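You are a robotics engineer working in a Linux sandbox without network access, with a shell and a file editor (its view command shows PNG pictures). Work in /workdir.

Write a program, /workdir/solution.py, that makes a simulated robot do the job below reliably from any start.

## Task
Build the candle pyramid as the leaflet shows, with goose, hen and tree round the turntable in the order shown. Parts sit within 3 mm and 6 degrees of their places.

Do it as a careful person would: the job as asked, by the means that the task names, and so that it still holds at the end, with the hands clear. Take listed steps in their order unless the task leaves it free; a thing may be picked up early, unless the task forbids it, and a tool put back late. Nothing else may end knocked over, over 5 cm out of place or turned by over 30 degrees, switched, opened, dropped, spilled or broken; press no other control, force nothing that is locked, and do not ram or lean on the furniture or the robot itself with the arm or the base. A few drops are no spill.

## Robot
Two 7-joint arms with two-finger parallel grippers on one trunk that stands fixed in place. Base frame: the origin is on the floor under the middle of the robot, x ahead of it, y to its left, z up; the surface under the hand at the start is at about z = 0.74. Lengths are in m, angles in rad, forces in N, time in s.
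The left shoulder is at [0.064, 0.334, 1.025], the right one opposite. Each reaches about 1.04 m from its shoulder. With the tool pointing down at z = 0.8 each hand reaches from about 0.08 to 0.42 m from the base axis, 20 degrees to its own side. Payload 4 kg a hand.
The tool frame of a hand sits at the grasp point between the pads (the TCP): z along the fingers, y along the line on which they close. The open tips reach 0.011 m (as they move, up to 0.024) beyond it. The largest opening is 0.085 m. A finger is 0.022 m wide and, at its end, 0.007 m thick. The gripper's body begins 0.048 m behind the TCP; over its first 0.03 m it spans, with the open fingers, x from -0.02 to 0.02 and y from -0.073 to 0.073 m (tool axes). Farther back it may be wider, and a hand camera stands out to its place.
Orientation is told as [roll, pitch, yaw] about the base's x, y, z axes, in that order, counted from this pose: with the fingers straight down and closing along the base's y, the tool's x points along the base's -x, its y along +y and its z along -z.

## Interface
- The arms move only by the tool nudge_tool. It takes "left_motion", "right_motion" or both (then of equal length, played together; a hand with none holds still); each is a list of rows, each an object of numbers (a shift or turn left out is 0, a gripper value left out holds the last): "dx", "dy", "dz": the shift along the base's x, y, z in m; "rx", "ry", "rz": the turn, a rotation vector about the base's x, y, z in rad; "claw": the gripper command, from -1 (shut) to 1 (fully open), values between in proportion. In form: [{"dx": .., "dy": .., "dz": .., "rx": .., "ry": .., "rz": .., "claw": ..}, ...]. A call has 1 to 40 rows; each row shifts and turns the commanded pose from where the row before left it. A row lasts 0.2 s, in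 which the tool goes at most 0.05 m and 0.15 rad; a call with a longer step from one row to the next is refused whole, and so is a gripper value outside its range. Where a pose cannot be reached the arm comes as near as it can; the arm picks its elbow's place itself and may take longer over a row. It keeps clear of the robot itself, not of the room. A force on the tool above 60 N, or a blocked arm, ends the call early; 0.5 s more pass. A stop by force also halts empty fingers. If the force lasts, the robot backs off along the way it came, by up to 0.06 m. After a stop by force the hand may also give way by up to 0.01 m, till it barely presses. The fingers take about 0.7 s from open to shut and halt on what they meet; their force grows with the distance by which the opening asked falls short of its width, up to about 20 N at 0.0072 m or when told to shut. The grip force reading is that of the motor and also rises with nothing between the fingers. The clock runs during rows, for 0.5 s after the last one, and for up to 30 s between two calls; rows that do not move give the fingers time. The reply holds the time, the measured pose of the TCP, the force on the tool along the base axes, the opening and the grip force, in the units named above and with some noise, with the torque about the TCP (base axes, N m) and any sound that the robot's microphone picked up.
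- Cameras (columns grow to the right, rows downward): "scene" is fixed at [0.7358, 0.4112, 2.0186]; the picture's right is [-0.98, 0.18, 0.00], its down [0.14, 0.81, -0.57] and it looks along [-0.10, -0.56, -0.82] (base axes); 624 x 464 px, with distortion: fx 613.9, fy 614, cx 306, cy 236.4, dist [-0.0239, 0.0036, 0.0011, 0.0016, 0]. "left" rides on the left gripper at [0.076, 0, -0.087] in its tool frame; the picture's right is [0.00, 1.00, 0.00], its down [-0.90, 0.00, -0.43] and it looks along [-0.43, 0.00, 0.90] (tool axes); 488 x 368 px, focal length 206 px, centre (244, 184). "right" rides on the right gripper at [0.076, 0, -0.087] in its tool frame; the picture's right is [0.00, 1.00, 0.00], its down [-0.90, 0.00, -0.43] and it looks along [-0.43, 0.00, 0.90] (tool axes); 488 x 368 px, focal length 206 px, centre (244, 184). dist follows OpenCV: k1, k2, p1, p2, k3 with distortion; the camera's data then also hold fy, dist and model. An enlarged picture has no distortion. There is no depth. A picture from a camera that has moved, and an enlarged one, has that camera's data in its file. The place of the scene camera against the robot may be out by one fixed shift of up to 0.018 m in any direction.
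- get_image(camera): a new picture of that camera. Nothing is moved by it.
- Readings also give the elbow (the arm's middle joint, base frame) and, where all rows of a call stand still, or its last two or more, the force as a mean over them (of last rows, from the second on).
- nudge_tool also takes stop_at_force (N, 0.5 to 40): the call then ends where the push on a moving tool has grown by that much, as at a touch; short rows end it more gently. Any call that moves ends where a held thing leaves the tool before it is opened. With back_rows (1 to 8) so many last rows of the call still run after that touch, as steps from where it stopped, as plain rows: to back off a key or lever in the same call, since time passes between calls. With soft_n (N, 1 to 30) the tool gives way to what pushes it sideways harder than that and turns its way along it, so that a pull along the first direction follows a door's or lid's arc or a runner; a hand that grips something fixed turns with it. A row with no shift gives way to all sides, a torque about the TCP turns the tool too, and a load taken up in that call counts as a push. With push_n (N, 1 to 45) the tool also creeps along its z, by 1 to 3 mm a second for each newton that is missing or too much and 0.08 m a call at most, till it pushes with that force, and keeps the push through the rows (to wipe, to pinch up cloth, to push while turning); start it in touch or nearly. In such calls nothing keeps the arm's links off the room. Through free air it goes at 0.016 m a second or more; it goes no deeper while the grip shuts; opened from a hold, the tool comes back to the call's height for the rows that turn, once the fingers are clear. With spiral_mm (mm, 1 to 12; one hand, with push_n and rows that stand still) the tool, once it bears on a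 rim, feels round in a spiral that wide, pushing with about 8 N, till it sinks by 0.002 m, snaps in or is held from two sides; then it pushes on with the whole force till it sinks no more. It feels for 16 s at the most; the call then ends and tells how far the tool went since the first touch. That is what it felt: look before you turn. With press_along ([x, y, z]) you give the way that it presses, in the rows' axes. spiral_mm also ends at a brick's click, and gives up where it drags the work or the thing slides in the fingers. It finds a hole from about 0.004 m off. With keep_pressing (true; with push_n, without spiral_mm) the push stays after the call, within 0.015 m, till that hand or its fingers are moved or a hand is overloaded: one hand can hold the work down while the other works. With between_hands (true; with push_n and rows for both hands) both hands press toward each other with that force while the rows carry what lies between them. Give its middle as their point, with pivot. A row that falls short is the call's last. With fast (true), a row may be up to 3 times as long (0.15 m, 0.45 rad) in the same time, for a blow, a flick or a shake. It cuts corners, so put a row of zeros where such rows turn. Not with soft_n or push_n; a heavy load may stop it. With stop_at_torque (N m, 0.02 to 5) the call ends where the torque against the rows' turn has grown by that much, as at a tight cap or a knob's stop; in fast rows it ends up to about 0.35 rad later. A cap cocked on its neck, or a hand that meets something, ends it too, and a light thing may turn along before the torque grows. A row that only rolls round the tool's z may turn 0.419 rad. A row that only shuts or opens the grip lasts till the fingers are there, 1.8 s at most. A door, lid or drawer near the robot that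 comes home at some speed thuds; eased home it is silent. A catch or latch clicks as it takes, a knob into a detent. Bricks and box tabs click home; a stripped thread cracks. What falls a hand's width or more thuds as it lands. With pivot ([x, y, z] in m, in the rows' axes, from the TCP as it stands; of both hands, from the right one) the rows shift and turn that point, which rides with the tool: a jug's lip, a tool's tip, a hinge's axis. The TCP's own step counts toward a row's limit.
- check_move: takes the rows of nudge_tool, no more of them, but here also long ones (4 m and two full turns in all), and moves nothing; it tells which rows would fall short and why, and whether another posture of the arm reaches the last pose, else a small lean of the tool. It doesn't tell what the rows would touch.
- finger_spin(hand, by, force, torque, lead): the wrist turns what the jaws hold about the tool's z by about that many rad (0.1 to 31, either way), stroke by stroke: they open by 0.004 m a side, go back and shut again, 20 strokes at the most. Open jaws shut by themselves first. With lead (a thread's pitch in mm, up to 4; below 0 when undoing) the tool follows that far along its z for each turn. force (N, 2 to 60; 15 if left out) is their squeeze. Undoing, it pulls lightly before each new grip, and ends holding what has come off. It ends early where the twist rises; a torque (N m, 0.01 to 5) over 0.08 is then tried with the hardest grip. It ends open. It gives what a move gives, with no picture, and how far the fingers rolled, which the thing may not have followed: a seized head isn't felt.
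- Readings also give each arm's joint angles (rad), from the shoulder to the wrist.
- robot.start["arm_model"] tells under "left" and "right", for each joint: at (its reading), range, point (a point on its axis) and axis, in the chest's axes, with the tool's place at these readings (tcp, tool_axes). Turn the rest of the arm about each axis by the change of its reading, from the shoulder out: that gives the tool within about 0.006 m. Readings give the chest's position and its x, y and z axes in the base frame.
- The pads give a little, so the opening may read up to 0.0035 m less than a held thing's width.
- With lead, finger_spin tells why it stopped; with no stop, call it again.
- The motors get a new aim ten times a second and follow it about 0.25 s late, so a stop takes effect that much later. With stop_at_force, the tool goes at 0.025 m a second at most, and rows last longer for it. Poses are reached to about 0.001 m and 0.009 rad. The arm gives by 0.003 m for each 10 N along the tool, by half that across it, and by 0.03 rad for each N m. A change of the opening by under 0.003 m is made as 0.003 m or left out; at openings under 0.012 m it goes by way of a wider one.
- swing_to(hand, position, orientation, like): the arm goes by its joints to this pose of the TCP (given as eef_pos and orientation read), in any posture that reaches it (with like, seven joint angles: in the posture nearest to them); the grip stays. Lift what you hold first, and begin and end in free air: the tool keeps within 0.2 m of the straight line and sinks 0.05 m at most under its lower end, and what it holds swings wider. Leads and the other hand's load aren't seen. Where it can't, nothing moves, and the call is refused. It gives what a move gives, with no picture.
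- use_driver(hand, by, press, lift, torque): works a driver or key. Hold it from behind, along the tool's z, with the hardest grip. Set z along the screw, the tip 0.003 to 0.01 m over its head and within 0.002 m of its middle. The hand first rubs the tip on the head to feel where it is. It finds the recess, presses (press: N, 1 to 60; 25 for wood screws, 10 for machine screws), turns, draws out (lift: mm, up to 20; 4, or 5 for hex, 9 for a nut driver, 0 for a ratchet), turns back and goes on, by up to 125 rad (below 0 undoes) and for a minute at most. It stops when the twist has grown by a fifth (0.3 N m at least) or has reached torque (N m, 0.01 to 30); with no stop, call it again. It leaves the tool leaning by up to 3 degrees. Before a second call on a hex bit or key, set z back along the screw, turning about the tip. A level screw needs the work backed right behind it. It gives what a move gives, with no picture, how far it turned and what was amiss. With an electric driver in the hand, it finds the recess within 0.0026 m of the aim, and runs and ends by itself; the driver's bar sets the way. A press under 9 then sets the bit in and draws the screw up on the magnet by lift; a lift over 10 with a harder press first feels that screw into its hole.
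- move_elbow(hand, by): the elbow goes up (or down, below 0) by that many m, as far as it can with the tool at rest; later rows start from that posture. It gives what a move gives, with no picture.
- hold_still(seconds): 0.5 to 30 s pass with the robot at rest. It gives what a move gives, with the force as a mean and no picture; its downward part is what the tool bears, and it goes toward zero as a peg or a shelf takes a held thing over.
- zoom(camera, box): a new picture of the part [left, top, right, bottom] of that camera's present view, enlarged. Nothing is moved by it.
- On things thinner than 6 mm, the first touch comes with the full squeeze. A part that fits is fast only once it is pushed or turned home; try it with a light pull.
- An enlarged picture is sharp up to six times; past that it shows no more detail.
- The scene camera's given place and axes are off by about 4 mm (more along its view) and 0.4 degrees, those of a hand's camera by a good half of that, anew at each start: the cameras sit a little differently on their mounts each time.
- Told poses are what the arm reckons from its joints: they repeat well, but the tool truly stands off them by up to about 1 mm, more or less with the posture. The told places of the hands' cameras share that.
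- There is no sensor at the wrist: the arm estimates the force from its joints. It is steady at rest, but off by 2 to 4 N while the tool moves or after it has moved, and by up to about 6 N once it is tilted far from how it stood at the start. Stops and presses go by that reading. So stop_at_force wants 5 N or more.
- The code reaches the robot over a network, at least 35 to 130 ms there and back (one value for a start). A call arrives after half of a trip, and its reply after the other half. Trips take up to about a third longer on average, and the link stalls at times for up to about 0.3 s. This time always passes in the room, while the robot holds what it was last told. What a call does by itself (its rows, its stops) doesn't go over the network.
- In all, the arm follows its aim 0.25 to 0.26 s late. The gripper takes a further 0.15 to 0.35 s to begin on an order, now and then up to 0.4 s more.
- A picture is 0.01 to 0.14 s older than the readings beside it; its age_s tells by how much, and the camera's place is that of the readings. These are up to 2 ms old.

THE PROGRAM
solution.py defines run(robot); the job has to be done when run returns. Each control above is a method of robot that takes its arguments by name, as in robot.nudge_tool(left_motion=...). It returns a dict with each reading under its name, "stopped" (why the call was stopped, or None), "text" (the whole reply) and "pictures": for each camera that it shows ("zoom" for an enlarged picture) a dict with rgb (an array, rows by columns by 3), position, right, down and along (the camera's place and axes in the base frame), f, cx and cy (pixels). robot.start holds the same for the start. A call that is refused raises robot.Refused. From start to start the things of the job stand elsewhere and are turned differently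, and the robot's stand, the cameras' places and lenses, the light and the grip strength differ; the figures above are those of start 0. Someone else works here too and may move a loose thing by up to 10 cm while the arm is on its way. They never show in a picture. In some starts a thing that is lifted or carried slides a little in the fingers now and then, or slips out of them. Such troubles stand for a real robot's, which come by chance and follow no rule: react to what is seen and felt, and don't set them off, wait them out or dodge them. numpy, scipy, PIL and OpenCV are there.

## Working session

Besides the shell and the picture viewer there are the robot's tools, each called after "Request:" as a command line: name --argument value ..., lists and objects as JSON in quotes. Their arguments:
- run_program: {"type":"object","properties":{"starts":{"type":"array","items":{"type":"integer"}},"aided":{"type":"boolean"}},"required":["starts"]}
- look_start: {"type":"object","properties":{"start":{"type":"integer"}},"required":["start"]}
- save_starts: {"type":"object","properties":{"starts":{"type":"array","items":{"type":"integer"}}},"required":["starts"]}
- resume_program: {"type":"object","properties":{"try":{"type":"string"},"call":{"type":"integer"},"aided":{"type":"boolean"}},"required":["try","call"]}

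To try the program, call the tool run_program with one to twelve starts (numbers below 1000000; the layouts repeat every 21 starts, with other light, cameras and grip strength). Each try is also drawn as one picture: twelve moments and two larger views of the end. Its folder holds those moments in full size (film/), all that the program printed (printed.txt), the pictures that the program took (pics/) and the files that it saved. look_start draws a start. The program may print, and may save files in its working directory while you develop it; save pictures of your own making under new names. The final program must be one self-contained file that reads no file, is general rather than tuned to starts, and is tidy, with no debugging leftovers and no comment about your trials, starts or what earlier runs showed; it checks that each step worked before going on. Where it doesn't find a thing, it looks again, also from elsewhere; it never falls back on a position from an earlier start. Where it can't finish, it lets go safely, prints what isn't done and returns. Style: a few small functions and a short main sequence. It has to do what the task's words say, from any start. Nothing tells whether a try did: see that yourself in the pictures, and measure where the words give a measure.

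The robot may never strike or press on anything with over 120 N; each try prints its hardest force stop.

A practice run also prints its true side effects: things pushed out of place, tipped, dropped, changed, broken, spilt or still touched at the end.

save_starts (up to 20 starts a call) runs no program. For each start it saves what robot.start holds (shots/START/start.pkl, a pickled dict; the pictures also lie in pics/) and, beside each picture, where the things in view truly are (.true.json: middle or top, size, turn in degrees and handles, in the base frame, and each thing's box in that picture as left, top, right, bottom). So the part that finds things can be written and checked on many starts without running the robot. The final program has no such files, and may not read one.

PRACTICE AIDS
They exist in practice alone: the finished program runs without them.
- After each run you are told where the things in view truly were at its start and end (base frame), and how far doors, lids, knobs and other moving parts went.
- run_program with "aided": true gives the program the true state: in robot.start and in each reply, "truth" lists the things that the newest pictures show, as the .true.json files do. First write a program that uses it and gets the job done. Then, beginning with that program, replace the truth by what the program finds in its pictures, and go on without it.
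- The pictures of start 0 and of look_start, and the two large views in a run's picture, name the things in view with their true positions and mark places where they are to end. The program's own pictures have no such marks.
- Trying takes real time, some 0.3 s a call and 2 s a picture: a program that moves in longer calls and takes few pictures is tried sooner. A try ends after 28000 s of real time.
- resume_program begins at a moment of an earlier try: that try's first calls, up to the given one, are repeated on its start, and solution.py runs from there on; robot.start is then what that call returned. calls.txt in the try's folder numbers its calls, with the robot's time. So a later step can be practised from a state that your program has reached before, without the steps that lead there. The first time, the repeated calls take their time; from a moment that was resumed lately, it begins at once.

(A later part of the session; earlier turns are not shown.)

```bash
cd /workdir; cat src/a_math.py src/b_solid.py src/c_shapes.py
```

```text
import functools
import itertools

import cv2
import numpy as np
from scipy.sparse.csgraph import dijkstra
from scipy.spatial import ConvexHull, cKDTree
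from scipy.spatial.transform import Rotation

MM, DEG = 1e-3, np.pi / 180
X, Y, Z = np.eye(3)

TABLE = 0.74                                        # rough height of the table's top
PIXEL_ORIGIN = 0.5                                  # told centres count from the first pixel's corner
EDGE_FLOOR = 0.012                                  # weakest step of log colour that counts as an edge
VIEW_SLIP = np.repeat([0.4 * MM, 0.03 * DEG], 3)    # how far a camera's pose may be out from view to view
TRAVEL_ROOM = 0.02                                  # room kept round the arm and its load on the way
GRIP_ROOM = 2.2 * MM                                # room kept round the fingers as they take or leave a part
GRIP_PLAY = 10 * MM                                 # how much wider than a part the fingers come at it
STAND_OFF = 0.055                                   # how far back from a part the hand stops to look
HOVER = 0.022                                       # how far over its seat's mouth a part is first held
PASS_COST = 2.5                                     # what passing a part from hand to hand counts for in a plan
ARMS_ROOM = 0.05                                    # room that an idle arm leaves for the working one
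HANDS_ROOM = 6 * MM                                 # room kept between the two hands


# ---------------------------------------------------------------- rigid motions

def norm(v):
    return np.linalg.norm(v, axis=-1)


def unit(v):
    return np.asarray(v, float) / np.maximum(norm(v), 1e-12)[..., None]


def pose(at=(0, 0, 0), turn=(0, 0, 0), axes=None):
    """4 x 4 poses from places and either rotation vectors or axes; takes stacks as well."""
    if axes is None:
        turn = np.array(turn, float)
        axes = Rotation.from_rotvec(turn.reshape(-1, 3)).as_matrix().reshape(turn.shape + (3,))
    T = np.zeros(np.broadcast_shapes(np.shape(at)[:-1], np.shape(axes)[:-2]) + (4, 4))
    T[..., :3, :3], T[..., :3, 3], T[..., 3, 3] = axes, at, 1
    return T


def yawed(angle):
    return pose(turn=np.multiply.outer(angle, Z))


def inv(T):
    back = np.swapaxes(T[..., :3, :3], -1, -2)
    return pose(-(back @ T[..., :3, 3:])[..., 0], axes=back)


def apply(T, points):
    return points @ np.swapaxes(T[..., :3, :3], -1, -2) + T[..., None, :3, 3]


def gap(A, B):
    """Shift and rotation vector, in base axes, that take pose A to pose B."""
    R = B[..., :3, :3] @ np.swapaxes(A[..., :3, :3], -1, -2)
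    turn = Rotation.from_matrix(R.reshape(-1, 3, 3)).as_rotvec().reshape(R.shape[:-1])
    return np.concatenate([B[..., :3, 3] - A[..., :3, 3], turn], -1)


def moved(T, step):
    """Pose T after a shift and a turn about its own origin, both in base axes."""
    return pose(T[..., :3, 3] + step[..., :3], axes=pose(turn=step[..., 3:])[..., :3, :3] @ T[..., :3, :3])


def polar(radius, degrees, z=0):
    a = np.asarray(degrees) * DEG
    return np.stack(np.broadcast_arrays(radius * np.cos(a), radius * np.sin(a), z), -1)


def grid(*axes):
    return np.stack(np.meshgrid(*axes, indexing="ij"), -1).reshape(-1, len(axes)).astype(float)


# ---------------------------------------------------------------- solids (drawn in mm, kept in m)

WOOD, RED, GREEN, YELLOW, WHITE, OTHER = range(6)


class Solid:
    """A convex piece with its faces, points along its edges and points on its skin."""

    def __init__(self, corners, colour=WOOD, spacing=2.5):
        hull = ConvexHull(np.asarray(corners, float) * MM)
        points, normals = hull.points, hull.equations[:, :3]
        self.colour, self.corners, self.volume = colour, points[hull.vertices], hull.volume
        self.planes = np.unique(hull.equations.round(7), axis=0)
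        self.middle = (points.min(0) + points.max(0)) / 2
        self.radius = norm(points - self.middle).max()
        a, k = np.nonzero(hull.neighbors > np.arange(len(normals))[:, None])
        b = hull.neighbors[a, k]
        bend = (normals[a] * normals[b]).sum(1)
        a, b, k, bend = (v[bend < 0.99999] for v in (a, b, k, bend))
        ends = [points[hull.simplices[a, (k + j) % 3]] for j in (1, 2)]
        self.edges = edge_points(*ends, normals[a], normals[b], bend < np.cos(35 * DEG))
        self.skin = skin_points(points[hull.simplices], normals, spacing * MM)


def edge_points(start, end, left, right, sharp):
    """Rows of place, direction, both face normals, sharpness and length, about every 2 mm."""
    count = np.ceil(norm(end - start) / (2 * MM)).astype(int)
    i = np.repeat(np.arange(len(count)), count)
    along = (np.arange(len(i)) - (np.cumsum(count) - count)[i] + 0.5) / count[i]
    run = (end - start)[i]
    return np.c_[start[i] + run * along[:, None], unit(run), left[i], right[i], sharp[i], norm(run) / count[i]]


def skin_points(triangles, normals, spacing):
    """Rows of place and normal, spread evenly over the triangles."""
    rng = np.random.default_rng(0)
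    area = norm(np.cross(triangles[:, 1] - triangles[:, 0], triangles[:, 2] - triangles[:, 0])) / 2
    i = rng.choice(len(area), int(8 * area.sum() / spacing ** 2) + 8, p=area / area.sum())
    points = (rng.dirichlet([1, 1, 1], len(i))[..., None] * triangles[i]).sum(1)
    keep = np.unique(np.round(points / spacing), axis=0, return_index=True)[1]
    return np.c_[points, normals[i]][keep]


def lathe(profile, colour=WOOD, at=(0, 0, 0), sides=24, spacing=2.5):
    """Convex pieces of a turned shape; the profile lists (radius, height) from the bottom up."""
    pieces, run = [], list(profile[:2])
    for point in list(profile[2:]) + [None]:
        (r0, z0), (r1, z1) = run[-2:]
        if point is None or (r1 - r0) * (point[1] - z1) < (z1 - z0) * (point[0] - r1) - 1e-9:
            if run[-1][1] > run[0][1]:
                rings = [polar(r, np.arange(sides) * 360 / sides, z) for r, z in run]
                pieces.append(Solid(np.vstack(rings) + at, colour, spacing))
            run = run[-1:]
        run.append(point)
    return pieces


def block(xs, ys, zs, colour=WOOD, bevel=0.0, place=np.eye(4), spacing=2.5):
    """A box between these bounds, its edges rounded by bevel."""
    low, high = np.array([xs, ys, zs], float).T
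    signs = grid(*[(-1, 1)] * 3)
    rounding = unit(np.r_[np.eye(3), list(itertools.permutations([0, 1, 3 ** 0.5]))]) * bevel
    corners = (low + high) / 2 + signs[:, None] * ((high - low) / 2 - bevel + rounding)
    return [Solid(apply(place, corners.reshape(-1, 3)), colour, spacing)]


def egg(middle, radii, colour, pitch=0):
    ball = np.vstack([polar(np.cos(a), np.arange(0, 360, 22.5), np.sin(a)) for a in np.arange(-90, 91, 22.5) * DEG])
    return [Solid(apply(pose(middle, Y * pitch * DEG), ball * radii), colour)]


def taper(start, end, radii, colour):
    way = unit(np.subtract(end, start))
    across = np.array([Y, np.cross(way, Y), way])
    rings = [polar(r, np.arange(0, 360, 30)) @ across + at for r, at in zip(radii, (start, end))]
    return [Solid(np.vstack(rings), colour)]


def rim(corners, facing=1):
    """The edge of a hole in a face that looks up (or down)."""
    start = np.asarray(corners, float) * MM
    normals = np.tile(facing * Z, (len(start), 1))
    return edge_points(start, np.roll(start, 1, 0), normals, normals, np.ones(len(start)))


def round_rim(radius, z, at=(0, 0, 0), facing=1):
    return rim(polar(radius, np.arange(0, 360, 15), z) + at, facing)


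class Shape:
    """Convex solids and hole rims that make one rigid thing."""

    def __init__(self, solids, rims=(), core=None):
        self.solids, self.core = solids, core or max(solids, key=lambda s: s.volume)
        self.corners, self.rims = np.vstack([s.corners for s in solids]), np.vstack([np.empty((0, 14)), *rims])
        self.hull = self.corners[ConvexHull(self.corners).vertices]
        self.middle = (self.corners.min(0) + self.corners.max(0)) / 2
        self.radius = norm(self.corners - self.middle).max()
        edges = np.vstack([s.edges for s in solids] + [self.rims])
        self.edges = edges[~self.contains(edges[:, :3])]
        skin = np.vstack([np.c_[s.skin, np.tile([s.colour, k], (len(s.skin), 1))] for k, s in enumerate(solids)])
        if rims:
            near = self.rims[cKDTree(self.rims[:, :3]).query(skin[:, :3])[1]]
            inward = skin[:, :3] - near[:, :3]
            skin[(abs(inward[:, 2]) < 0.1 * MM) & (np.cross(inward, near[:, 3:6])[:, 2] > 0), 6] = OTHER
        self.skin = skin[~self.contains(skin[:, :3] + 0.2 * MM * skin[:, 3:6])]

    def contains(self, points):
        inside = np.zeros(len(points), bool)
        for s in self.solids:
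            near = np.nonzero(norm(points - s.middle) < s.radius)[0]
            inside[near] |= (points[near] @ s.planes[:, :3].T + s.planes[:, 3]).max(1) < -0.05 * MM
        return inside

    def hides(self, points, eye):
        """Which points, given like the eye in the shape's own frame, lie behind it."""
        hidden = np.zeros(len(points), bool)
        reach, rays = norm(points - eye), unit(points - eye)
        for s in self.solids:
            nearest = eye + rays * np.clip(rays @ (s.middle - eye), 0, reach)[:, None]
            i = np.nonzero((norm(nearest - s.middle) < s.radius) & ~hidden)[0]
            if len(i):
                slope = rays[i] @ s.planes[:, :3].T + 1e-12
                cut = -(s.planes[:, :3] @ eye + s.planes[:, 3] + 0.1 * MM) / slope
                enter = np.where(slope < 0, cut, 0).max(1)
                hidden[i] = np.maximum(enter, 0) < np.minimum(np.where(slope > 0, cut, 9).min(1), reach[i])
        return hidden


# ---------------------------------------------------------------- the kit (z up, origin under the middle)

THIRDS = (90, 210, 330)
SIXTHS = range(0, 360, 60)
SOCKET_CIRCLE, CUP_CIRCLE, RING_CIRCLE, HOLE_CIRCLE = 74, 94, 34, 21
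BLADE_ROLL = 32


def rounded(radius, top, bevel):
    a = np.arange(0, 91, 30) * DEG
    return list(zip(radius - bevel + bevel * np.cos(a), top - bevel + bevel * np.sin(a)))


def square_rim(half, z, at):
    return np.array([[-half, -half, z], [half, -half, z], [half, half, z], [-half, half, z]]) + at


def base_shape():
    solids = lathe([(118, 0), (118, 8.5)], sides=64, spacing=4)
    solids += lathe([(116.7, 12.8), (116.7, 18.3)], RED, sides=64, spacing=4)
    solids += lathe([(114, 17.3)] + rounded(114, 30, 2), sides=64, spacing=4) + lathe([(13, 30), (13, 46)], OTHER)
    rims = [round_rim(5.8, 46)]
    for a in THIRDS:
        socket, cup = polar(SOCKET_CIRCLE, a), polar(CUP_CIRCLE, a + 180)
        solids += lathe([(12, 30), (12, 43.8)], RED, socket)
        solids += lathe([(17, 30), (17, 31), (10.7, 31), (10.7, 48)], OTHER, cup)
        rims += [round_rim(6.7, 43.8, socket), round_rim(8.4, 48, cup)]
    return Shape(solids, rims)


def turntable_shape():
    solids = lathe([(2.7, 0), (4, 1.3), (4, 16)]) + lathe([(52, 16), (52, 22)], sides=48)
    solids += lathe([(4, 22), (4, 162.7), (2.7, 164)])
    rings = polar(RING_CIRCLE, THIRDS)
    for ring in rings:
        solids += lathe([(14.7, 22), (14.7, 26)], RED, ring)
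    return Shape(solids, [round_rim(11.6, 26, ring) for ring in rings])


def column_shape():
    return Shape(lathe([(3.7, 0), (5, 1.4), (5, 12), (9.5, 12), (9.5, 17), (6.3, 22), (8.2, 27.5), (6.1, 36), (7.2, 50),
                        (7.7, 64), (7.4, 80), (6.4, 96), (8.2, 102), (6.3, 107), (9.5, 112), (9.5, 117.5), (5, 117.5),
                        (5, 129.6), (3.7, 131)]))


def yoke_shape():
    solids, holes = lathe([(16.2, 0), (16.2, 12)], RED), [(6.8, (0, 0, 0))]
    for a in THIRDS:
        solids += lathe([(14.9, 0), (14.9, 12)], RED, polar(SOCKET_CIRCLE, a))
        solids += block((0, SOCKET_CIRCLE), (-9, 9), (-0.1, 12.1), RED, 1.5, yawed(a * DEG))
        holes.append((7.1, polar(SOCKET_CIRCLE, a)))
    return Shape(solids, [round_rim(r, z, at, way) for r, at in holes for z, way in ((12, 1), (0, -1))])


def hub_shape():
    solids = lathe([(12, 0), (12, 6)]) + lathe([(31, 6)] + rounded(31, 28.1, 1), sides=48)
    solids += lathe([(7.9, 28.1), (7, 32.1), (7.9, 37), (7.9, 47.1), (2, 54)], RED)
    return Shape(solids, [rim(apply(yawed(k * DEG), square_rim(4.2, 28.1, X * HOLE_CIRCLE))) for k in SIXTHS])


def vane_shape():
    outline = [(27.9, 7.9), (93, 22.8), (98.5, 20.9), (102.8, 12.4), (106, 3)]
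    blade = np.array([(x, k * y, j * 1.27) for x, y in outline for k in (1, -1) for j in (1, -1)])
    return Shape(block((-4.3, 37.7), (-5.1, 5.1), (0, 10.5), bevel=1, spacing=1.5)
                 + block((-3.9, 3.9), (-3.9, 3.9), (-19, 1), bevel=0.5, spacing=1.5)
                 + [Solid(apply(pose(5 * Z, X * BLADE_ROLL * DEG), blade), spacing=2)])


def foot(stem, top):
    return lathe([(11, 0.6), (11, 5.9)], GREEN) + lathe([(stem, 5.9), (stem, top)], OTHER)


def bird_shape(colour, girth, head, tail, tail_colour):
    solids = foot(2.4, 14) + egg((-1, 0, 21), (14.1,) + girth, colour) + egg((9.4, 0, head), (4.2,) * 3, colour)
    solids += taper((6.9, 0, 25.4), (9.4, 0, head), (4.3, 2.6), colour)
    solids += taper((-10, 0, 23.2), (-15.8, 0, tail), (6.2, 0.8), tail_colour)
    solids += taper((12.4, 0, head), (16.5, 0, head - 0.6), (2, 0.7), OTHER)
    return Shape(solids, core=solids[0] if colour == WHITE else None)


def stand_shape():
    solids = block((-55, 55), (-80, 80), (0, 13.7), bevel=2, spacing=4)
    for at in grid((-30, 30), (-55, 0, 55), [0]):
        solids += lathe([(12, 13.7), (12, 27)], at=at)
    return Shape(solids)


def rack_shape():
    solids = block((-20, 60), (-160, 160), (0, 11.7), bevel=2, spacing=4)
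    solids += block((31.5, 38.5), (-160, 160), (11.7, 33), bevel=1, spacing=3)
    pitches = np.arange(-2.5, 3) * 55
    for y in pitches:
        solids += block((-8.4, 8.4), (y - 8.4, y + 8.4), (11.7, 31.8), bevel=0.5)
    return Shape(solids, [rim(square_rim(4.2, 31.8, y * Y)) for y in pitches])


def tripod_shape():
    solids = []
    for a in THIRDS:
        solids += lathe([(12, 0), (12, 14)], at=polar(SOCKET_CIRCLE, a))
        solids += block((0, SOCKET_CIRCLE), (-6, 6), (0, 4), place=yawed(a * DEG))
    return Shape(solids)


SHAPES = {
    "base": base_shape(), "turntable": turntable_shape(), "column": column_shape(), "yoke": yoke_shape(),
    "hub": hub_shape(), "vane": vane_shape(), "stand": stand_shape(), "rack": rack_shape(), "tripod": tripod_shape(),
    "candle": Shape(lathe([(6, 0), (7, 1), (7, 71), (3.4, 75)], YELLOW)),
    "goose": bird_shape(WHITE, (9.9, 8.2), 46, 27.7, WHITE),
    "hen": bird_shape(RED, (8.4, 8.7), 33.8, 29.5, OTHER),
    "tree": Shape(foot(2.7, 25) + egg((0, 0, 37), (13.4, 13.4, 13.6), GREEN)),
    "block": Shape(block((-40, 40), (-40, 40), (0, 16), bevel=2, spacing=4) + lathe([(16, 16), (16, 32)]),
                   [round_rim(5, 32)]),
    "leaflet": Shape([Solid([(x, y, z) for x, z in ((0, 0), (-3, 5), (150, 264), (155, 262), (195, 0))
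                             for y in (-210, 210)], WHITE, 8)]),
}
```

```bash
cd /workdir; cat src/d_view.py src/e_fit.py
```

```text
# ---------------------------------------------------------------- pictures

class Camera:
    """A camera with the correction to its told pose, as far as that is known."""

    def __init__(self, name, shift, turn):
        self.name, self.fix = name, np.eye(4)
        self.spread = np.repeat([shift, turn], 3)


class View:
    """One picture, with its camera's pose and the robot's own parts that stand in it."""

    def __init__(self, picture, camera, body=None):
        self.rgb, self.camera, self.body = picture["rgb"], camera, body
        axes = np.array([picture[k] for k in ("right", "down", "along")]).T
        self.told = pose(picture["position"], axes=Rotation.from_matrix(axes).as_matrix())
        self.f, self.centre = picture["f"], np.array([picture["cx"], picture["cy"]]) - PIXEL_ORIGIN
        self.size = np.array(self.rgb.shape[1::-1])
        self.slip, self.cache = np.eye(4), {}

    @property
    def T(self):
        return self.slip @ self.told @ self.camera.fix

    def project(self, points):
        T = self.T
        local = (points - T[:3, 3]) @ T[:3, :3]
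        depth = np.maximum(local[..., 2], 1e-3)
        return local[..., :2] / depth[..., None] * self.f + self.centre, depth

    def shows(self, pixels, border=2):
        return ((pixels > border) & (pixels < self.size - 1 - border)).all(-1)

    def smooth(self, sigma):
        """Log colour, blurred by about sigma pixels."""
        level = max(0, round(2 * np.log2(sigma / 0.8)))
        if level not in self.cache:
            image = cv2.GaussianBlur(self.rgb.astype(np.float32), (0, 0), 0.8 * 2 ** (level / 2))
            self.cache[level] = np.log(image + 90)
        return self.cache[level]


def sample(image, pixels):
    flat = np.asarray(pixels, np.float32).reshape(-1, 2)
    padded = np.zeros(((len(flat) + 511) // 512 * 512, 2), np.float32)
    padded[:len(flat)] = flat
    values = cv2.remap(image, padded.reshape(-1, 512, 2), None, cv2.INTER_LINEAR, borderMode=cv2.BORDER_REPLICATE)
    return values.reshape((-1,) + image.shape[2:])[:len(flat)].reshape(pixels.shape[:-1] + image.shape[2:])


def in_sight(eye, points, things, body):
    """Which points can be seen from the eye, past these things and the robot's hands and links."""
    hands, middles, radii = body
    reach, rays = norm(points - eye), unit(points - eye)
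    shapes = [(t.shape, t.T) for t in things] + hands
    bounds = np.array([np.r_[T[:3, :3] @ shape.middle + T[:3, 3], shape.radius] for shape, T in shapes])
    middles, radii = np.vstack([bounds[:, :3], middles]) - eye, np.r_[bounds[:, 3], radii]
    along = np.clip(rays @ middles.T, 0, reach[:, None])
    crossed = (middles ** 2).sum(1) - 2 * along * (rays @ middles.T) + along ** 2 < radii ** 2
    outside = norm(middles) > radii + 0.01
    seen = ~(crossed & outside)[:, len(shapes):].any(1)
    for (shape, T), near in zip(shapes, crossed.T):
        if (near := near & seen).any():
            back = inv(T)
            seen[near] = ~shape.hides(apply(back, points[near]), apply(back, eye[None])[0])
    return seen


def contour(thing, view, others=(), count=300):
    """Visible points and directions of a thing's outline and sharp edges, in its own frame."""
    edges = thing.shape.edges
    to_eye = unit(apply(inv(thing.T), view.T[None, :3, 3]) - edges[:, :3])
    left, right = (edges[:, 6:9] * to_eye).sum(1), (edges[:, 9:12] * to_eye).sum(1)
    edges = edges[((left > 0) != (right > 0)) | ((edges[:, 12] > 0) & (np.maximum(left, right) > 0.1))]
    edges = edges[view.shows(view.project(apply(thing.T, edges[:, :3]))[0], 3)]
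    if len(edges):
        length = np.cumsum(edges[:, 13])
        edges = edges[np.unique(np.searchsorted(length, np.linspace(0, length[-1], 2 * count, endpoint=False)))]
        edges = edges[in_sight(view.T[:3, 3], apply(thing.T, edges[:, :3]), dict.fromkeys([thing, *others]), view.body)]
    return edges[:, :6]


def edge_normals(view, points, directions):
    """Pixels of edge points, the edges' normals in the picture and the pixels' change per metre."""
    pixels, depth = view.project(points)
    run = unit(view.project(points + MM * directions)[0] - pixels)
    normals = np.stack([-run[..., 1], run[..., 0]], -1)
    lean = -(normals * (pixels - view.centre)).sum(-1, keepdims=True)
    return pixels, normals, np.concatenate([normals * view.f, lean], -1) / depth[..., None] @ view.T[:3, :3].T


def find_edges(view, pixels, normals, reach):
    """Offsets and strengths of the three best colour edges within reach pixels along each normal."""
    step = max(0.7, reach / 12)
    offsets = np.arange(-14, 15) * step
    run = normals[:, ::-1] * [1, -1]
    line = pixels[:, None] + offsets[:, None] * normals[:, None]
    profile = sum(sample(view.smooth(step), line + k * step * run[:, None]) for k in (-3, -1.5, 0, 1.5, 3)) / 5
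    change = profile[:, 2:] - profile[:, :-2]
    slope = np.hypot(change.mean(2), 2 * change.std(2))
    before, here, after = slope[:, :-2], slope[:, 1:-1], slope[:, 2:]
    peaks = np.where((here >= before) & (here > after) & (here > EDGE_FLOOR), here, 0)
    where = offsets[2:-2] + step * (before - after) / (2 * np.minimum(before - 2 * here + after, -1e-9))
    best = np.argsort(-peaks / (1 + (offsets[2:-2] / reach) ** 2), 1)[:, :3]
    return np.take_along_axis(where, best, 1), np.take_along_axis(peaks, best, 1)


# ---------------------------------------------------------------- fitting shapes to pictures

class Thing:
    """A thing in the room and what is believed of its pose."""

    def __init__(self, kind, T):
        self.kind, self.shape, self.T = kind, SHAPES[kind], np.array(T)
        self.seat, self.match, self.score = None, 0.0, 0.0


def twist_rows(points, pull, origin):
    return np.c_[pull, np.cross(points - origin, pull)]


def fit(things, views, spreads, others=(), reach=4 * MM, calibrate=False):
    """Move the things till their edges lie on the pictures' edges, and return the poses' standard errors.

    A spread tells how far a pose may be out (three shifts, three turns, base axes). Where several
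    views are given each may slip a little, and with calibrate their cameras are corrected too.
    """
    cameras = list(dict.fromkeys(v.camera for v in views)) if calibrate else []
    slipping = views if len(views) > 1 else []
    items = list(things) + cameras + slipping
    column = {id(item): slice(6 * k, 6 * k + 6) for k, item in enumerate(items)}
    prior = np.concatenate(list(spreads) + [c.spread for c in cameras] + [VIEW_SLIP] * len(slipping)) ** -2.0
    total, information = np.zeros(len(prior)), np.diag(prior)
    for view in views:
        view.slip = np.eye(4)
    for stage in np.geomspace(reach, 0.7 * MM, 2 + max(1, int(2 * np.log2(reach / MM)))):
        rows, offsets, strengths, scales = [], [], [], []
        for thing, view in itertools.product(things, views):
            edges = contour(thing, view, list(things) + list(others), 150 if stage > 1.5 * MM else 300)
            if len(edges) < 5:
                continue
            points = apply(thing.T, edges[:, :3])
            pixels, normals, pull = edge_normals(view, points, edges[:, 3:] @ thing.T[:3, :3].T)
            span = max(3.0, stage * np.median(norm(pull)))
            J, eye = np.zeros((len(points), len(prior))), view.T
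            J[:, column[id(thing)]] = twist_rows(points, pull, thing.T[:3, 3])
            if slipping:
                J[:, column[id(view)]] = -twist_rows(points, pull, eye[:3, 3])
            if calibrate:
                J[:, column[id(view.camera)]] = -twist_rows(points, pull, eye[:3, 3]) @ np.kron(np.eye(2), eye[:3, :3])
            offset, strength = find_edges(view, pixels, normals, span)
            rows.append(J), offsets.append(offset), strengths.append(strength), scales.append(np.full(len(J), span))
        if not rows:
            break
        J, offsets, strengths, scales = map(np.concatenate, (rows, offsets, strengths, scales))
        step, information = robust_step(J, offsets, strengths, scales, prior, total)
        total += step
        for thing in things:
            thing.T = moved(thing.T, step[column[id(thing)]])
        for view in slipping:
            view.slip = moved(view.T, step[column[id(view)]]) @ inv(view.T) @ view.slip
        for camera in cameras:
            camera.fix = camera.fix @ moved(np.eye(4), step[column[id(camera)]])
    for thing in things:
        thing.match = match(thing, views, list(things) + list(others))
    for view in views:
        view.slip = np.eye(4)
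    return np.sqrt(np.diag(np.linalg.inv(information)))[:6 * len(things)].reshape(-1, 6)


def robust_step(J, offsets, strengths, scales, prior, total):
    """Least squares in which each point follows its likeliest edge and strays count for little."""
    step = np.zeros(len(prior))
    trust = strengths / (strengths + 3 * EDGE_FLOOR)
    for width in (0.6, 0.5, 0.4, 0.3, 0.25, 0.2):
        errors = (offsets - (J @ step)[:, None]) / (width * scales[:, None])
        weights = trust / (1 + errors ** 2) ** 2
        pick = np.arange(len(J)), weights.argmax(1)
        weight = weights[pick] / (2 * width * scales) ** 2
        information = (J.T * weight) @ J + np.diag(prior)
        step = np.linalg.solve(information, J.T @ (weight * offsets[pick]) - prior * total)
    return step, information


def match(thing, views, others=()):
    """The share of a thing's visible edges that the pictures bear out."""
    hits = [np.zeros(12, bool)]
    for view in views:
        edges = contour(thing, view, others)
        if len(edges):
            pixels, normals, pull = edge_normals(view, apply(thing.T, edges[:, :3]), edges[:, 3:] @ thing.T[:3, :3].T)
            slack = max(1.0, 0.35 * MM * np.median(norm(pull)))
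            offsets, strengths = find_edges(view, pixels, normals, 3 * slack)
            hits.append(((abs(offsets) < slack) & (strengths > 1.5 * EDGE_FLOOR)).any(1))
    return np.concatenate(hits).mean()
```

```bash
cd /workdir; cat src/f_find.py src/l_survey.py
```

```text
# ---------------------------------------------------------------- finding things

# Which way is up, in a part's own frame, when it lies at rest. Whatever is not listed stands flat.
BIRD_RESTS = (Z, Z, Y, -Y, (1, 0, 0.15), (-0.6, 0, -0.1))
RESTS = {"turntable": (Z, (0.31, 0, 0.95), (0.95, 0, -0.33)), "yoke": (Z,), "column": (X, Z), "candle": (X, Z),
         "hub": (Z, Z, X, (0.67, 0, -0.74)), "tree": (Z, X), "goose": BIRD_RESTS, "hen": BIRD_RESTS,
         "vane": ((0, -0.91, 0.42), (0.14, -0.99, 0.06), (-0.19, -0.6, 0.78), (-0.08, 0.53, -0.85), (0, 0.9, -0.3))}
WAYS = polar(np.sqrt(1 - np.linspace(-1, 1, 150) ** 2), 137.5 * np.arange(150), np.linspace(-1, 1, 150))
FLAT = np.array([5 * MM, 5 * MM, 0.3 * MM, 0.1 * DEG, 0.1 * DEG, 8 * DEG])
FREE = np.repeat([5 * MM, 8 * DEG], 3)


def colour_maps(rgb):
    """How much each pixel looks like wood, red, green, yellow and white (0 to 1)."""
    level = np.log(cv2.GaussianBlur(rgb.astype(np.float32), (0, 0), 0.9) + 8)
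    u, v, light = level[..., 0] - level[..., 1], level[..., 1] - level[..., 2], level[..., 1]
    soft = lambda *margins: np.clip(0.5 + np.min(margins, 0) / 0.08, 0, 1)
    return np.stack([soft(v - 1.3 * u - 0.025, v - 0.14, u + 0.1, light - 3.6),
                     soft((u - v - 0.24) / 2),
                     soft(-u - 0.16, v - 0.08),
                     soft(v - 0.55 - 0.4 * u, v - 1.3 * u - 0.2, u + 0.1, (light - 4.3) / 3),
                     soft(0.12 - abs(u), 0.27 - abs(v), v - 1.3 * u + 0.01, (light - 4.45) / 3)], -1)


def shadow(view, shapes, balls=(), margin=1):
    """The pixels that these shapes (each with its pose) and balls cover."""
    mask = np.zeros(view.rgb.shape[:2], np.uint8)
    for shape, T in shapes:
        pixel, depth = view.project(apply(T, shape.middle[None])[0])
        for solid in shape.solids if depth < 2 * shape.radius or view.shows(pixel, -2 * shape.radius * view.f / depth) else ():
            pixels, depth = view.project(apply(T, solid.corners))
            if depth.min() > 0.008:
                cv2.fillConvexPoly(mask, cv2.convexHull(np.round(pixels).astype(np.int32)), 1)
    for middle, radius in balls:
        pixel, depth = view.project(middle)
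        if depth > radius + 0.02:
            cv2.circle(mask, np.round(pixel).astype(int).tolist(), int(1.1 * radius * view.f / depth), 1, -1)
    return cv2.dilate(mask, np.ones((2 * margin + 1,) * 2, np.uint8)) > 0


def votes_of(view, things):
    """Each pixel's vote on each colour: 100 for, -100 against, -1 on a known thing, 0 where it cannot tell."""
    if "votes" not in view.cache:
        maps, (hands, *balls) = colour_maps(view.rgb), view.body
        doubt = 0.6 * maps.max(-1, keepdims=True) * (1 - maps)
        votes = np.round(50 * (2 * maps - 1 + doubt)).astype(np.int8) * 2 | 1
        votes[shadow(view, hands, zip(*balls), 4)] = 0
        view.cache["votes"] = votes
    votes = view.cache["votes"].copy()
    votes[shadow(view, [(t.shape, t.T) for t in things]) & (votes[..., 0] != 0)] = -1
    return np.pad(votes, ((1, 1), (1, 1), (0, 0)))


@functools.cache
def probes_of(kind, count=120):
    """Points on a kind's skin and in the air round it: places, colours and their weights as seen from each of WAYS."""
    shape, rng = SHAPES[kind], np.random.default_rng(0)
    skin = shape.skin[(shape.skin[:, 6] != OTHER) & (shape.skin[:, 5] > -0.9) | (kind == "vane")]
    chance = np.bincount(skin[:, 7].astype(int))[skin[:, 7].astype(int)] ** -0.3
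    inner = skin[rng.choice(len(skin), count, p=chance / chance.sum())]
    offset = 2.5 * MM + 0.04 * shape.radius
    air = skin[rng.choice(len(skin), 8000), :3] + 2 * offset * unit(rng.normal(size=(8000, 3)))
    far, nearest = cKDTree(shape.skin[:, :3]).query(air)
    outer, out = shape.skin[nearest], unit(air - shape.skin[nearest, :3])
    outer[:, :3] += offset * out
    outer = outer[(far > offset) & ~shape.contains(air) & (outer[:, 6] != OTHER) & (out[:, 2] > -0.9)][:count]
    seen = [np.maximum(inner[:, 3:6] @ way, 0) * ~shape.hides(inner[:, :3] + 0.3 * MM * inner[:, 3:6], way) for way in WAYS]
    beside = [~shape.hides(outer[:, :3] + unit(outer[:, :3] - way), way) for way in WAYS]
    return [(p[:, :3], p[:, 6].astype(np.int32), np.float32(w)) for p, w in ((inner, seen), (outer, beside))]


class Evidence:
    """What some pictures tell by their colours, apart from the things that are known already."""

    def __init__(self, views, things):
        self.views, self.votes = views, [votes_of(view, things) for view in views]

    def read(self, k, poses, points, colours):
        """The votes of one view on points, with their colours, that ride with each of these poses."""
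        view, votes = self.views[k], self.votes[k]
        lens = np.array([[view.f, 0, view.centre[0] + 1.5], [0, view.f, view.centre[1] + 1.5], [0, 0, 1]])
        rows = (lens @ inv(view.T)[:3] @ poses).astype(np.float32).transpose(1, 0, 2)
        x, y, depth = rows @ np.c_[points, np.ones(len(points))].T.astype(np.float32)
        scale = 1 / np.maximum(depth, np.float32(MM))
        x, y = ((v * scale).clip(0, size + 1).astype(np.int32) for v, size in zip((x, y), view.size.tolist()))
        return votes.ravel().take((y * votes.shape[1] + x) * votes.shape[2] + colours) * np.float32(0.01)

    def at(self, points, colour):
        """The pictures' mean vote on a colour at these points; weak where few of them can tell."""
        votes = np.vstack([self.read(k, np.eye(4)[None], points, colour) for k in range(len(self.views))])
        return votes.sum(0) / ((votes != 0).sum(0) + 0.3 * len(self.views) ** 0.5)

    def score(self, kind, poses, count=None):
        """How well each pose of a kind fills out a patch of its colours, with none to spare (1 at best)."""
        sums = np.zeros((2, 2, len(poses)))
        middles = poses[:, :3, :3] @ SHAPES[kind].middle + poses[:, :3, 3]
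        for k, view in enumerate(self.views):
            i = np.nonzero(view.shows(view.project(middles)[0], -20))[0]
            ways = (np.einsum("ij,ijk->ik", view.T[:3, 3] - middles[i], poses[i, :3, :3]) @ WAYS.T).argmax(1)
            for outer, (points, colours, weights) in enumerate(probes_of(kind) if len(i) else ()):
                votes = self.read(k, poses[i], points[:count], colours[:count])
                weights = weights[ways, :count] * (votes != 0)
                sums[outer][:, i] += (weights * (np.maximum(votes, 0) if outer else votes)).mean(1), weights.mean(1)
        inside, outside = sums[:, 0] / (sums[:, 1] + [[0.06 * len(self.views) ** 0.5], [0.01]])
        return inside - 0.7 * outside


def heights(kind, poses):
    """How high the lowest point of a kind lies in each of these poses."""
    return (poses[:, 2, :3] @ SHAPES[kind].hull.T).min(1) + poses[:, 2, 3]


def guesses(kind, evidence, table, centre, radius, count=20000):
    """Random poses at rest or leaning, each with the bulk of the thing where its colour is seen."""
    rng, core, loose = np.random.default_rng(0), SHAPES[kind].core, kind in RESTS
    step = max(4 * MM, radius / 110)
    span = np.arange(-radius, radius, step)
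    cells = grid(span, span, np.arange(0, 0.045, 0.012) * loose + (0.006 if loose else core.middle[2])) + [*centre[:2], table]
    cells = np.unique(cells[norm(cells[:, :2] - centre[:2]) < radius], axis=0)
    chance = evidence.at(cells, core.colour)
    chance = np.maximum(chance - min(0.1, chance.max() - 0.5), 0) ** 3 * (chance != 0) + 1e-12
    cells = cells[rng.choice(len(cells), count, p=chance / chance.sum())]
    ups = rng.choice(unit(RESTS.get(kind, [Z])), count)
    ups = unit(ups + loose * rng.normal(size=ups.shape) * rng.choice([0.02, 0.1, 0.25], (count, 1)))
    poses = yawed(rng.uniform(0, 2 * np.pi, count)) @ pose(turn=unit(np.cross(ups, Z)) * np.arccos(ups[:, 2:]))
    poses = pose(cells + rng.uniform(-step, step, cells.shape) / 2) @ poses @ pose(-core.middle)
    lift = heights(kind, poses) - table
    poses[:, 2, 3] -= np.where(loose & (rng.random(count) < 0.3), np.minimum(lift, 0), lift)
    return poses


def distinct(kind, poses, scores, count, apart):
    """The best poses that lie at least so far apart."""
    marks, kept = apply(poses, probes_of(kind)[0][0][:25]), []
    for i in np.argsort(-scores)[:40 * count]:
        if len(kept) < count and all(norm(marks[i][:, None] - marks[k]).min(1).mean() > apart for k in kept):
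            kept.append(i)
    return poses[kept]


def climb(kind, evidence, poses, table):
    """Let each pose climb to the best score near it by random steps; returns poses and scores."""
    rng, middle, every = np.random.default_rng(0), SHAPES[kind].core.middle, np.arange(len(poses))
    freedom = np.repeat([1, 1 / SHAPES[kind].radius], 3) * (1 if kind in RESTS else np.array([1, 1, 0, 0, 0, 1]))
    for size in np.geomspace(7 * MM, 1 * MM, 9):
        steps = rng.normal(size=(len(poses), 30, 6)) * size * freedom * (rng.random((len(poses), 30, 6)) < 0.6)
        steps[:, 0] = 0
        tries = moved((poses @ pose(middle))[:, None], steps) @ pose(-middle)
        tries[:, -6:] = poses[:, None] @ yawed(rng.uniform(0, 2 * np.pi, (len(poses), 6)))
        tries = tries.reshape(-1, 4, 4)
        lift = heights(kind, tries) - table
        tries[:, 2, 3] -= np.minimum(lift, 0)
        scores = (evidence.score(kind, tries) - 2 * np.clip(lift, 0, 0.03)).reshape(len(poses), -1)
        poses = tries.reshape(len(poses), -1, 4, 4)[every, scores.argmax(1)]
    return poses, scores.max(1)


def edge_votes(view, poses, edges, blur=1.1):
    """How much of a change of colour lies along these edges of a thing in each of its poses."""
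    pixels, normals, _ = edge_normals(view, apply(poses, edges[:, :3]), edges[:, 3:6] @ poses[:, :3, :3].transpose(0, 2, 1))
    sides = [sample(view.smooth(blur), pixels + 1.3 * k * blur * normals) for k in (1, -1)]
    return (np.minimum(norm(sides[0] - sides[1]), 0.25) * view.shows(pixels)).sum(1)


def best_spin(thing, views):
    """Turn a round thing about its z till the rims of its holes lie on edges in the pictures."""
    poses = thing.T @ yawed(np.arange(-60, 60, 2) * DEG)
    above = [view for view in views if (view.T[:3, 3] - thing.T[:3, 3]) @ thing.T[:3, 2] > 0]
    if above:
        thing.T = poses[sum(edge_votes(view, poses, thing.shape.rims) for view in above).argmax()]


def views_of(thing, views, count=5):
    """The views that show a thing best, no two of them from the same place."""
    points, chosen = apply(thing.T, probes_of(thing.kind)[0][0][:30]), {}
    for view in views:
        pixels, depth = view.project(points)
        shown = points[view.shows(pixels)]
        if len(shown) > 10:
            worth = in_sight(view.T[:3, 3], shown, [], view.body).sum() * min(view.f / depth.mean(), 1500) ** 0.5
            place = tuple(view.told[:3, 3].round(2))
            chosen[place] = max(chosen.get(place, (0, None)), (worth, view), key=lambda c: c[0])
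    return [view for worth, view in sorted(chosen.values(), key=lambda c: -c[0])[:count] if worth]


def judge(kind, poses, evidence, things):
    """Fit a thing to the edges from each of these poses; returns the one that the pictures bear out best."""
    best, spread = None, FREE if kind in RESTS else FLAT
    for T in poses:
        thing = Thing(kind, T)
        views = views_of(thing, evidence.views)
        fit([thing], views, [spread], things, 3 * MM + 0.02 * thing.shape.radius)
        if kind in ("base", "turntable", "hub"):
            best_spin(thing, views)
            fit([thing], views, [spread], things, 3 * MM)
        thing.score = thing.match + evidence.score(kind, thing.T[None])[0]
        if not best or thing.score > best.score:
            best = thing
    return best


def find(kind, views, things, table, centre, radius):
    """The likeliest thing of a kind within radius of a place, apart from the known things."""
    evidence = Evidence(views, things)
    poses = guesses(kind, evidence, table, centre, radius)
    poses = poses[np.argsort(-evidence.score(kind, poses, 40))[:2000]]
    poses, scores = climb(kind, evidence, distinct(kind, poses, evidence.score(kind, poses), 20, 3 * MM), table)
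    good = scores > scores.max() - 0.15
    poses = distinct(kind, poses[good], scores[good], 4, 2 * MM)
    if kind in ("rack", "goose", "hen"):
        middle = SHAPES[kind].middle * X * (kind == "rack")
        poses = np.vstack([poses, poses[:2] @ pose(middle, np.pi * Z) @ pose(-middle)])
    return judge(kind, poses, evidence, things)


def find_leaflet(views, things, table, centre):
    """The leaflet, by its foot: a white strip that faces the robot with bare table before and beside it."""
    span, step = np.arange(-70, 71), 0.008
    white = Evidence(views, things).at(grid(span, span, [0]) * step + [*centre[:2], table], WHITE).reshape(len(span), -1)
    strip = grid((0.008, 0.03), np.linspace(-0.2, 0.2, 11), [0])
    bare = np.vstack([strip * [-1, 1, 1], grid((0.005, 0.02, 0.035), (-0.225, -0.245, 0.225, 0.245), [0])])
    places, best = grid(span[30:-30], span[30:-30], [0]), (-np.inf, None)
    for turn in yawed(np.arctan2(centre[1], centre[0]) + np.arange(-75, 76, 2) * DEG):
        cells = [np.round(places[:, None] + apply(turn, p) / step).astype(int).clip(-70, 70) + 70 for p in (strip, bare)]
        inside, outside = (white[c[..., 0], c[..., 1]].mean(1) for c in cells)
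        k = (inside - outside).argmax()
        best = max(best, (inside[k] - outside[k], pose(places[k] * step + [*centre[:2], table]) @ turn), key=lambda b: b[0])
    leaflet = Thing("leaflet", best[1])
    fit([leaflet], views, [FLAT * [1, 1, 1, 1, 1, 0.2]], things, 10 * MM)
    return leaflet


# ---------------------------------------------------------------- the survey

def look_from(rig, arm, target, side, elevation, distance):
    """Point a hand's camera at a place, from so many degrees to one side of its shoulder; False if it cannot."""
    azimuth = np.arctan2(*(arm.shoulder - target)[1::-1]) / DEG + side
    options = grid((0, -20, 20, -40, 40), (0, -12, 12, -24), (0, 0.08, 0.18))
    tools = [viewpoints(target, distance + c, bearing(azimuth + a, min(elevation + b, 85))) for a, b, c in options]
    try:
        rig.travel(arm, np.vstack(tools), np.repeat(abs(options) @ [0.02, 0.03, 5], len(tools[0])))
    except Trouble:
        return False
    return True


def align_scene(base, view):
    """Shift the scene camera so that it sees the base where the hands' cameras do."""
    shifts = grid(*[np.arange(-42, 43, 1.5) * MM] * 2, [0])
    shift = shifts[edge_votes(view, pose(shifts) @ base.T, contour(base, view, count=150), 1.6).argmax()]
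    view.camera.fix = inv(view.told) @ pose(-shift) @ view.T
    fit([base], [view], [np.full(6, 1e-5)], reach=3 * MM, calibrate=True)


def spots(rig, views, centre, radius):
    """The middles of the patches of table in which something of the kit's colours is still unexplained."""
    span = np.arange(-radius, radius, 0.008)
    cells = grid(span, span, [0.012]) + [*centre[:2], rig.table]
    cells, evidence = cells[norm(cells[:, :2] - centre[:2]) < radius], Evidence(views, rig.things)
    cells = cells[np.max([evidence.at(cells, colour) for colour in (WOOD, RED, GREEN)], 0) > 0.4]
    found = []
    while len(cells) > 3 and len(found) < 8:
        near = cKDTree(cells).query_ball_point(cells, 0.15)
        patch = max(near, key=len)
        found.append((cells[patch].min(0) + cells[patch].max(0)) / 2)
        cells = np.delete(cells, patch, 0)
    return found


def nearer_arm(rig, point):
    return min(rig.arms, key=lambda arm: norm(arm.shoulder - point))


# Where the holders keep their parts: kind of holder, kinds of part, poses in the holder's frame.
SLOTS = {"stand": (("column", "candle"), pose(grid((-30, 30), (-55, 0, 55), [14.2]) * MM)),
         "rack": (("vane",), pose(grid([0], np.arange(-2.5, 3) * 55, [33.6]) * MM, -3.2 * DEG * X))}


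def add_found(rig, kind, views, centre):
    thing = find(kind, views, rig.things, rig.table, centre, 0.62)
    rig.note("found", thing, thing.score)
    rig.things.append(thing)
    return thing


def fill_slots(rig, holder, views):
    """Add the parts that are seen standing in a holder."""
    kinds, slots = SLOTS[holder.kind]
    evidence = Evidence(views, rig.things)
    for T in holder.T @ slots:
        thing = max((judge(kind, [T], evidence, rig.things) for kind in kinds), key=lambda t: t.score)
        rig.note("slot", thing, thing.score, gap(T, thing.T))
        if thing.match > 0.5 and norm(gap(T, thing.T)[:3]) < 4 * MM:
            rig.things.append(thing)


def take_stock(rig, views, close):
    """Find the holders, correct the cameras on them, and find all the rest."""
    base = rig.things[0]
    holders = [add_found(rig, kind, views, base.T[:3, 3]) for kind in SLOTS]
    for reach in (6 * MM, 3 * MM):
        fit([base] + holders, close, [FLAT] * 3, rig.things, reach, calibrate=True)
    rig.note("calib", base, *holders, *[gap(np.eye(4), c.fix) for c in dict.fromkeys(v.camera for v in close)])
    for holder in holders:
        fill_slots(rig, holder, views)
    for kind, count in KIT.items():
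        for _ in range(count - len(all_of(rig, kind))):
            add_found(rig, kind, views, base.T[:3, 3])


KIT = {"turntable": 1, "block": 1, "yoke": 1, "tripod": 1, "hub": 1, "vane": 6, "column": 3, "candle": 3,
       "tree": 1, "hen": 1, "goose": 1}
```

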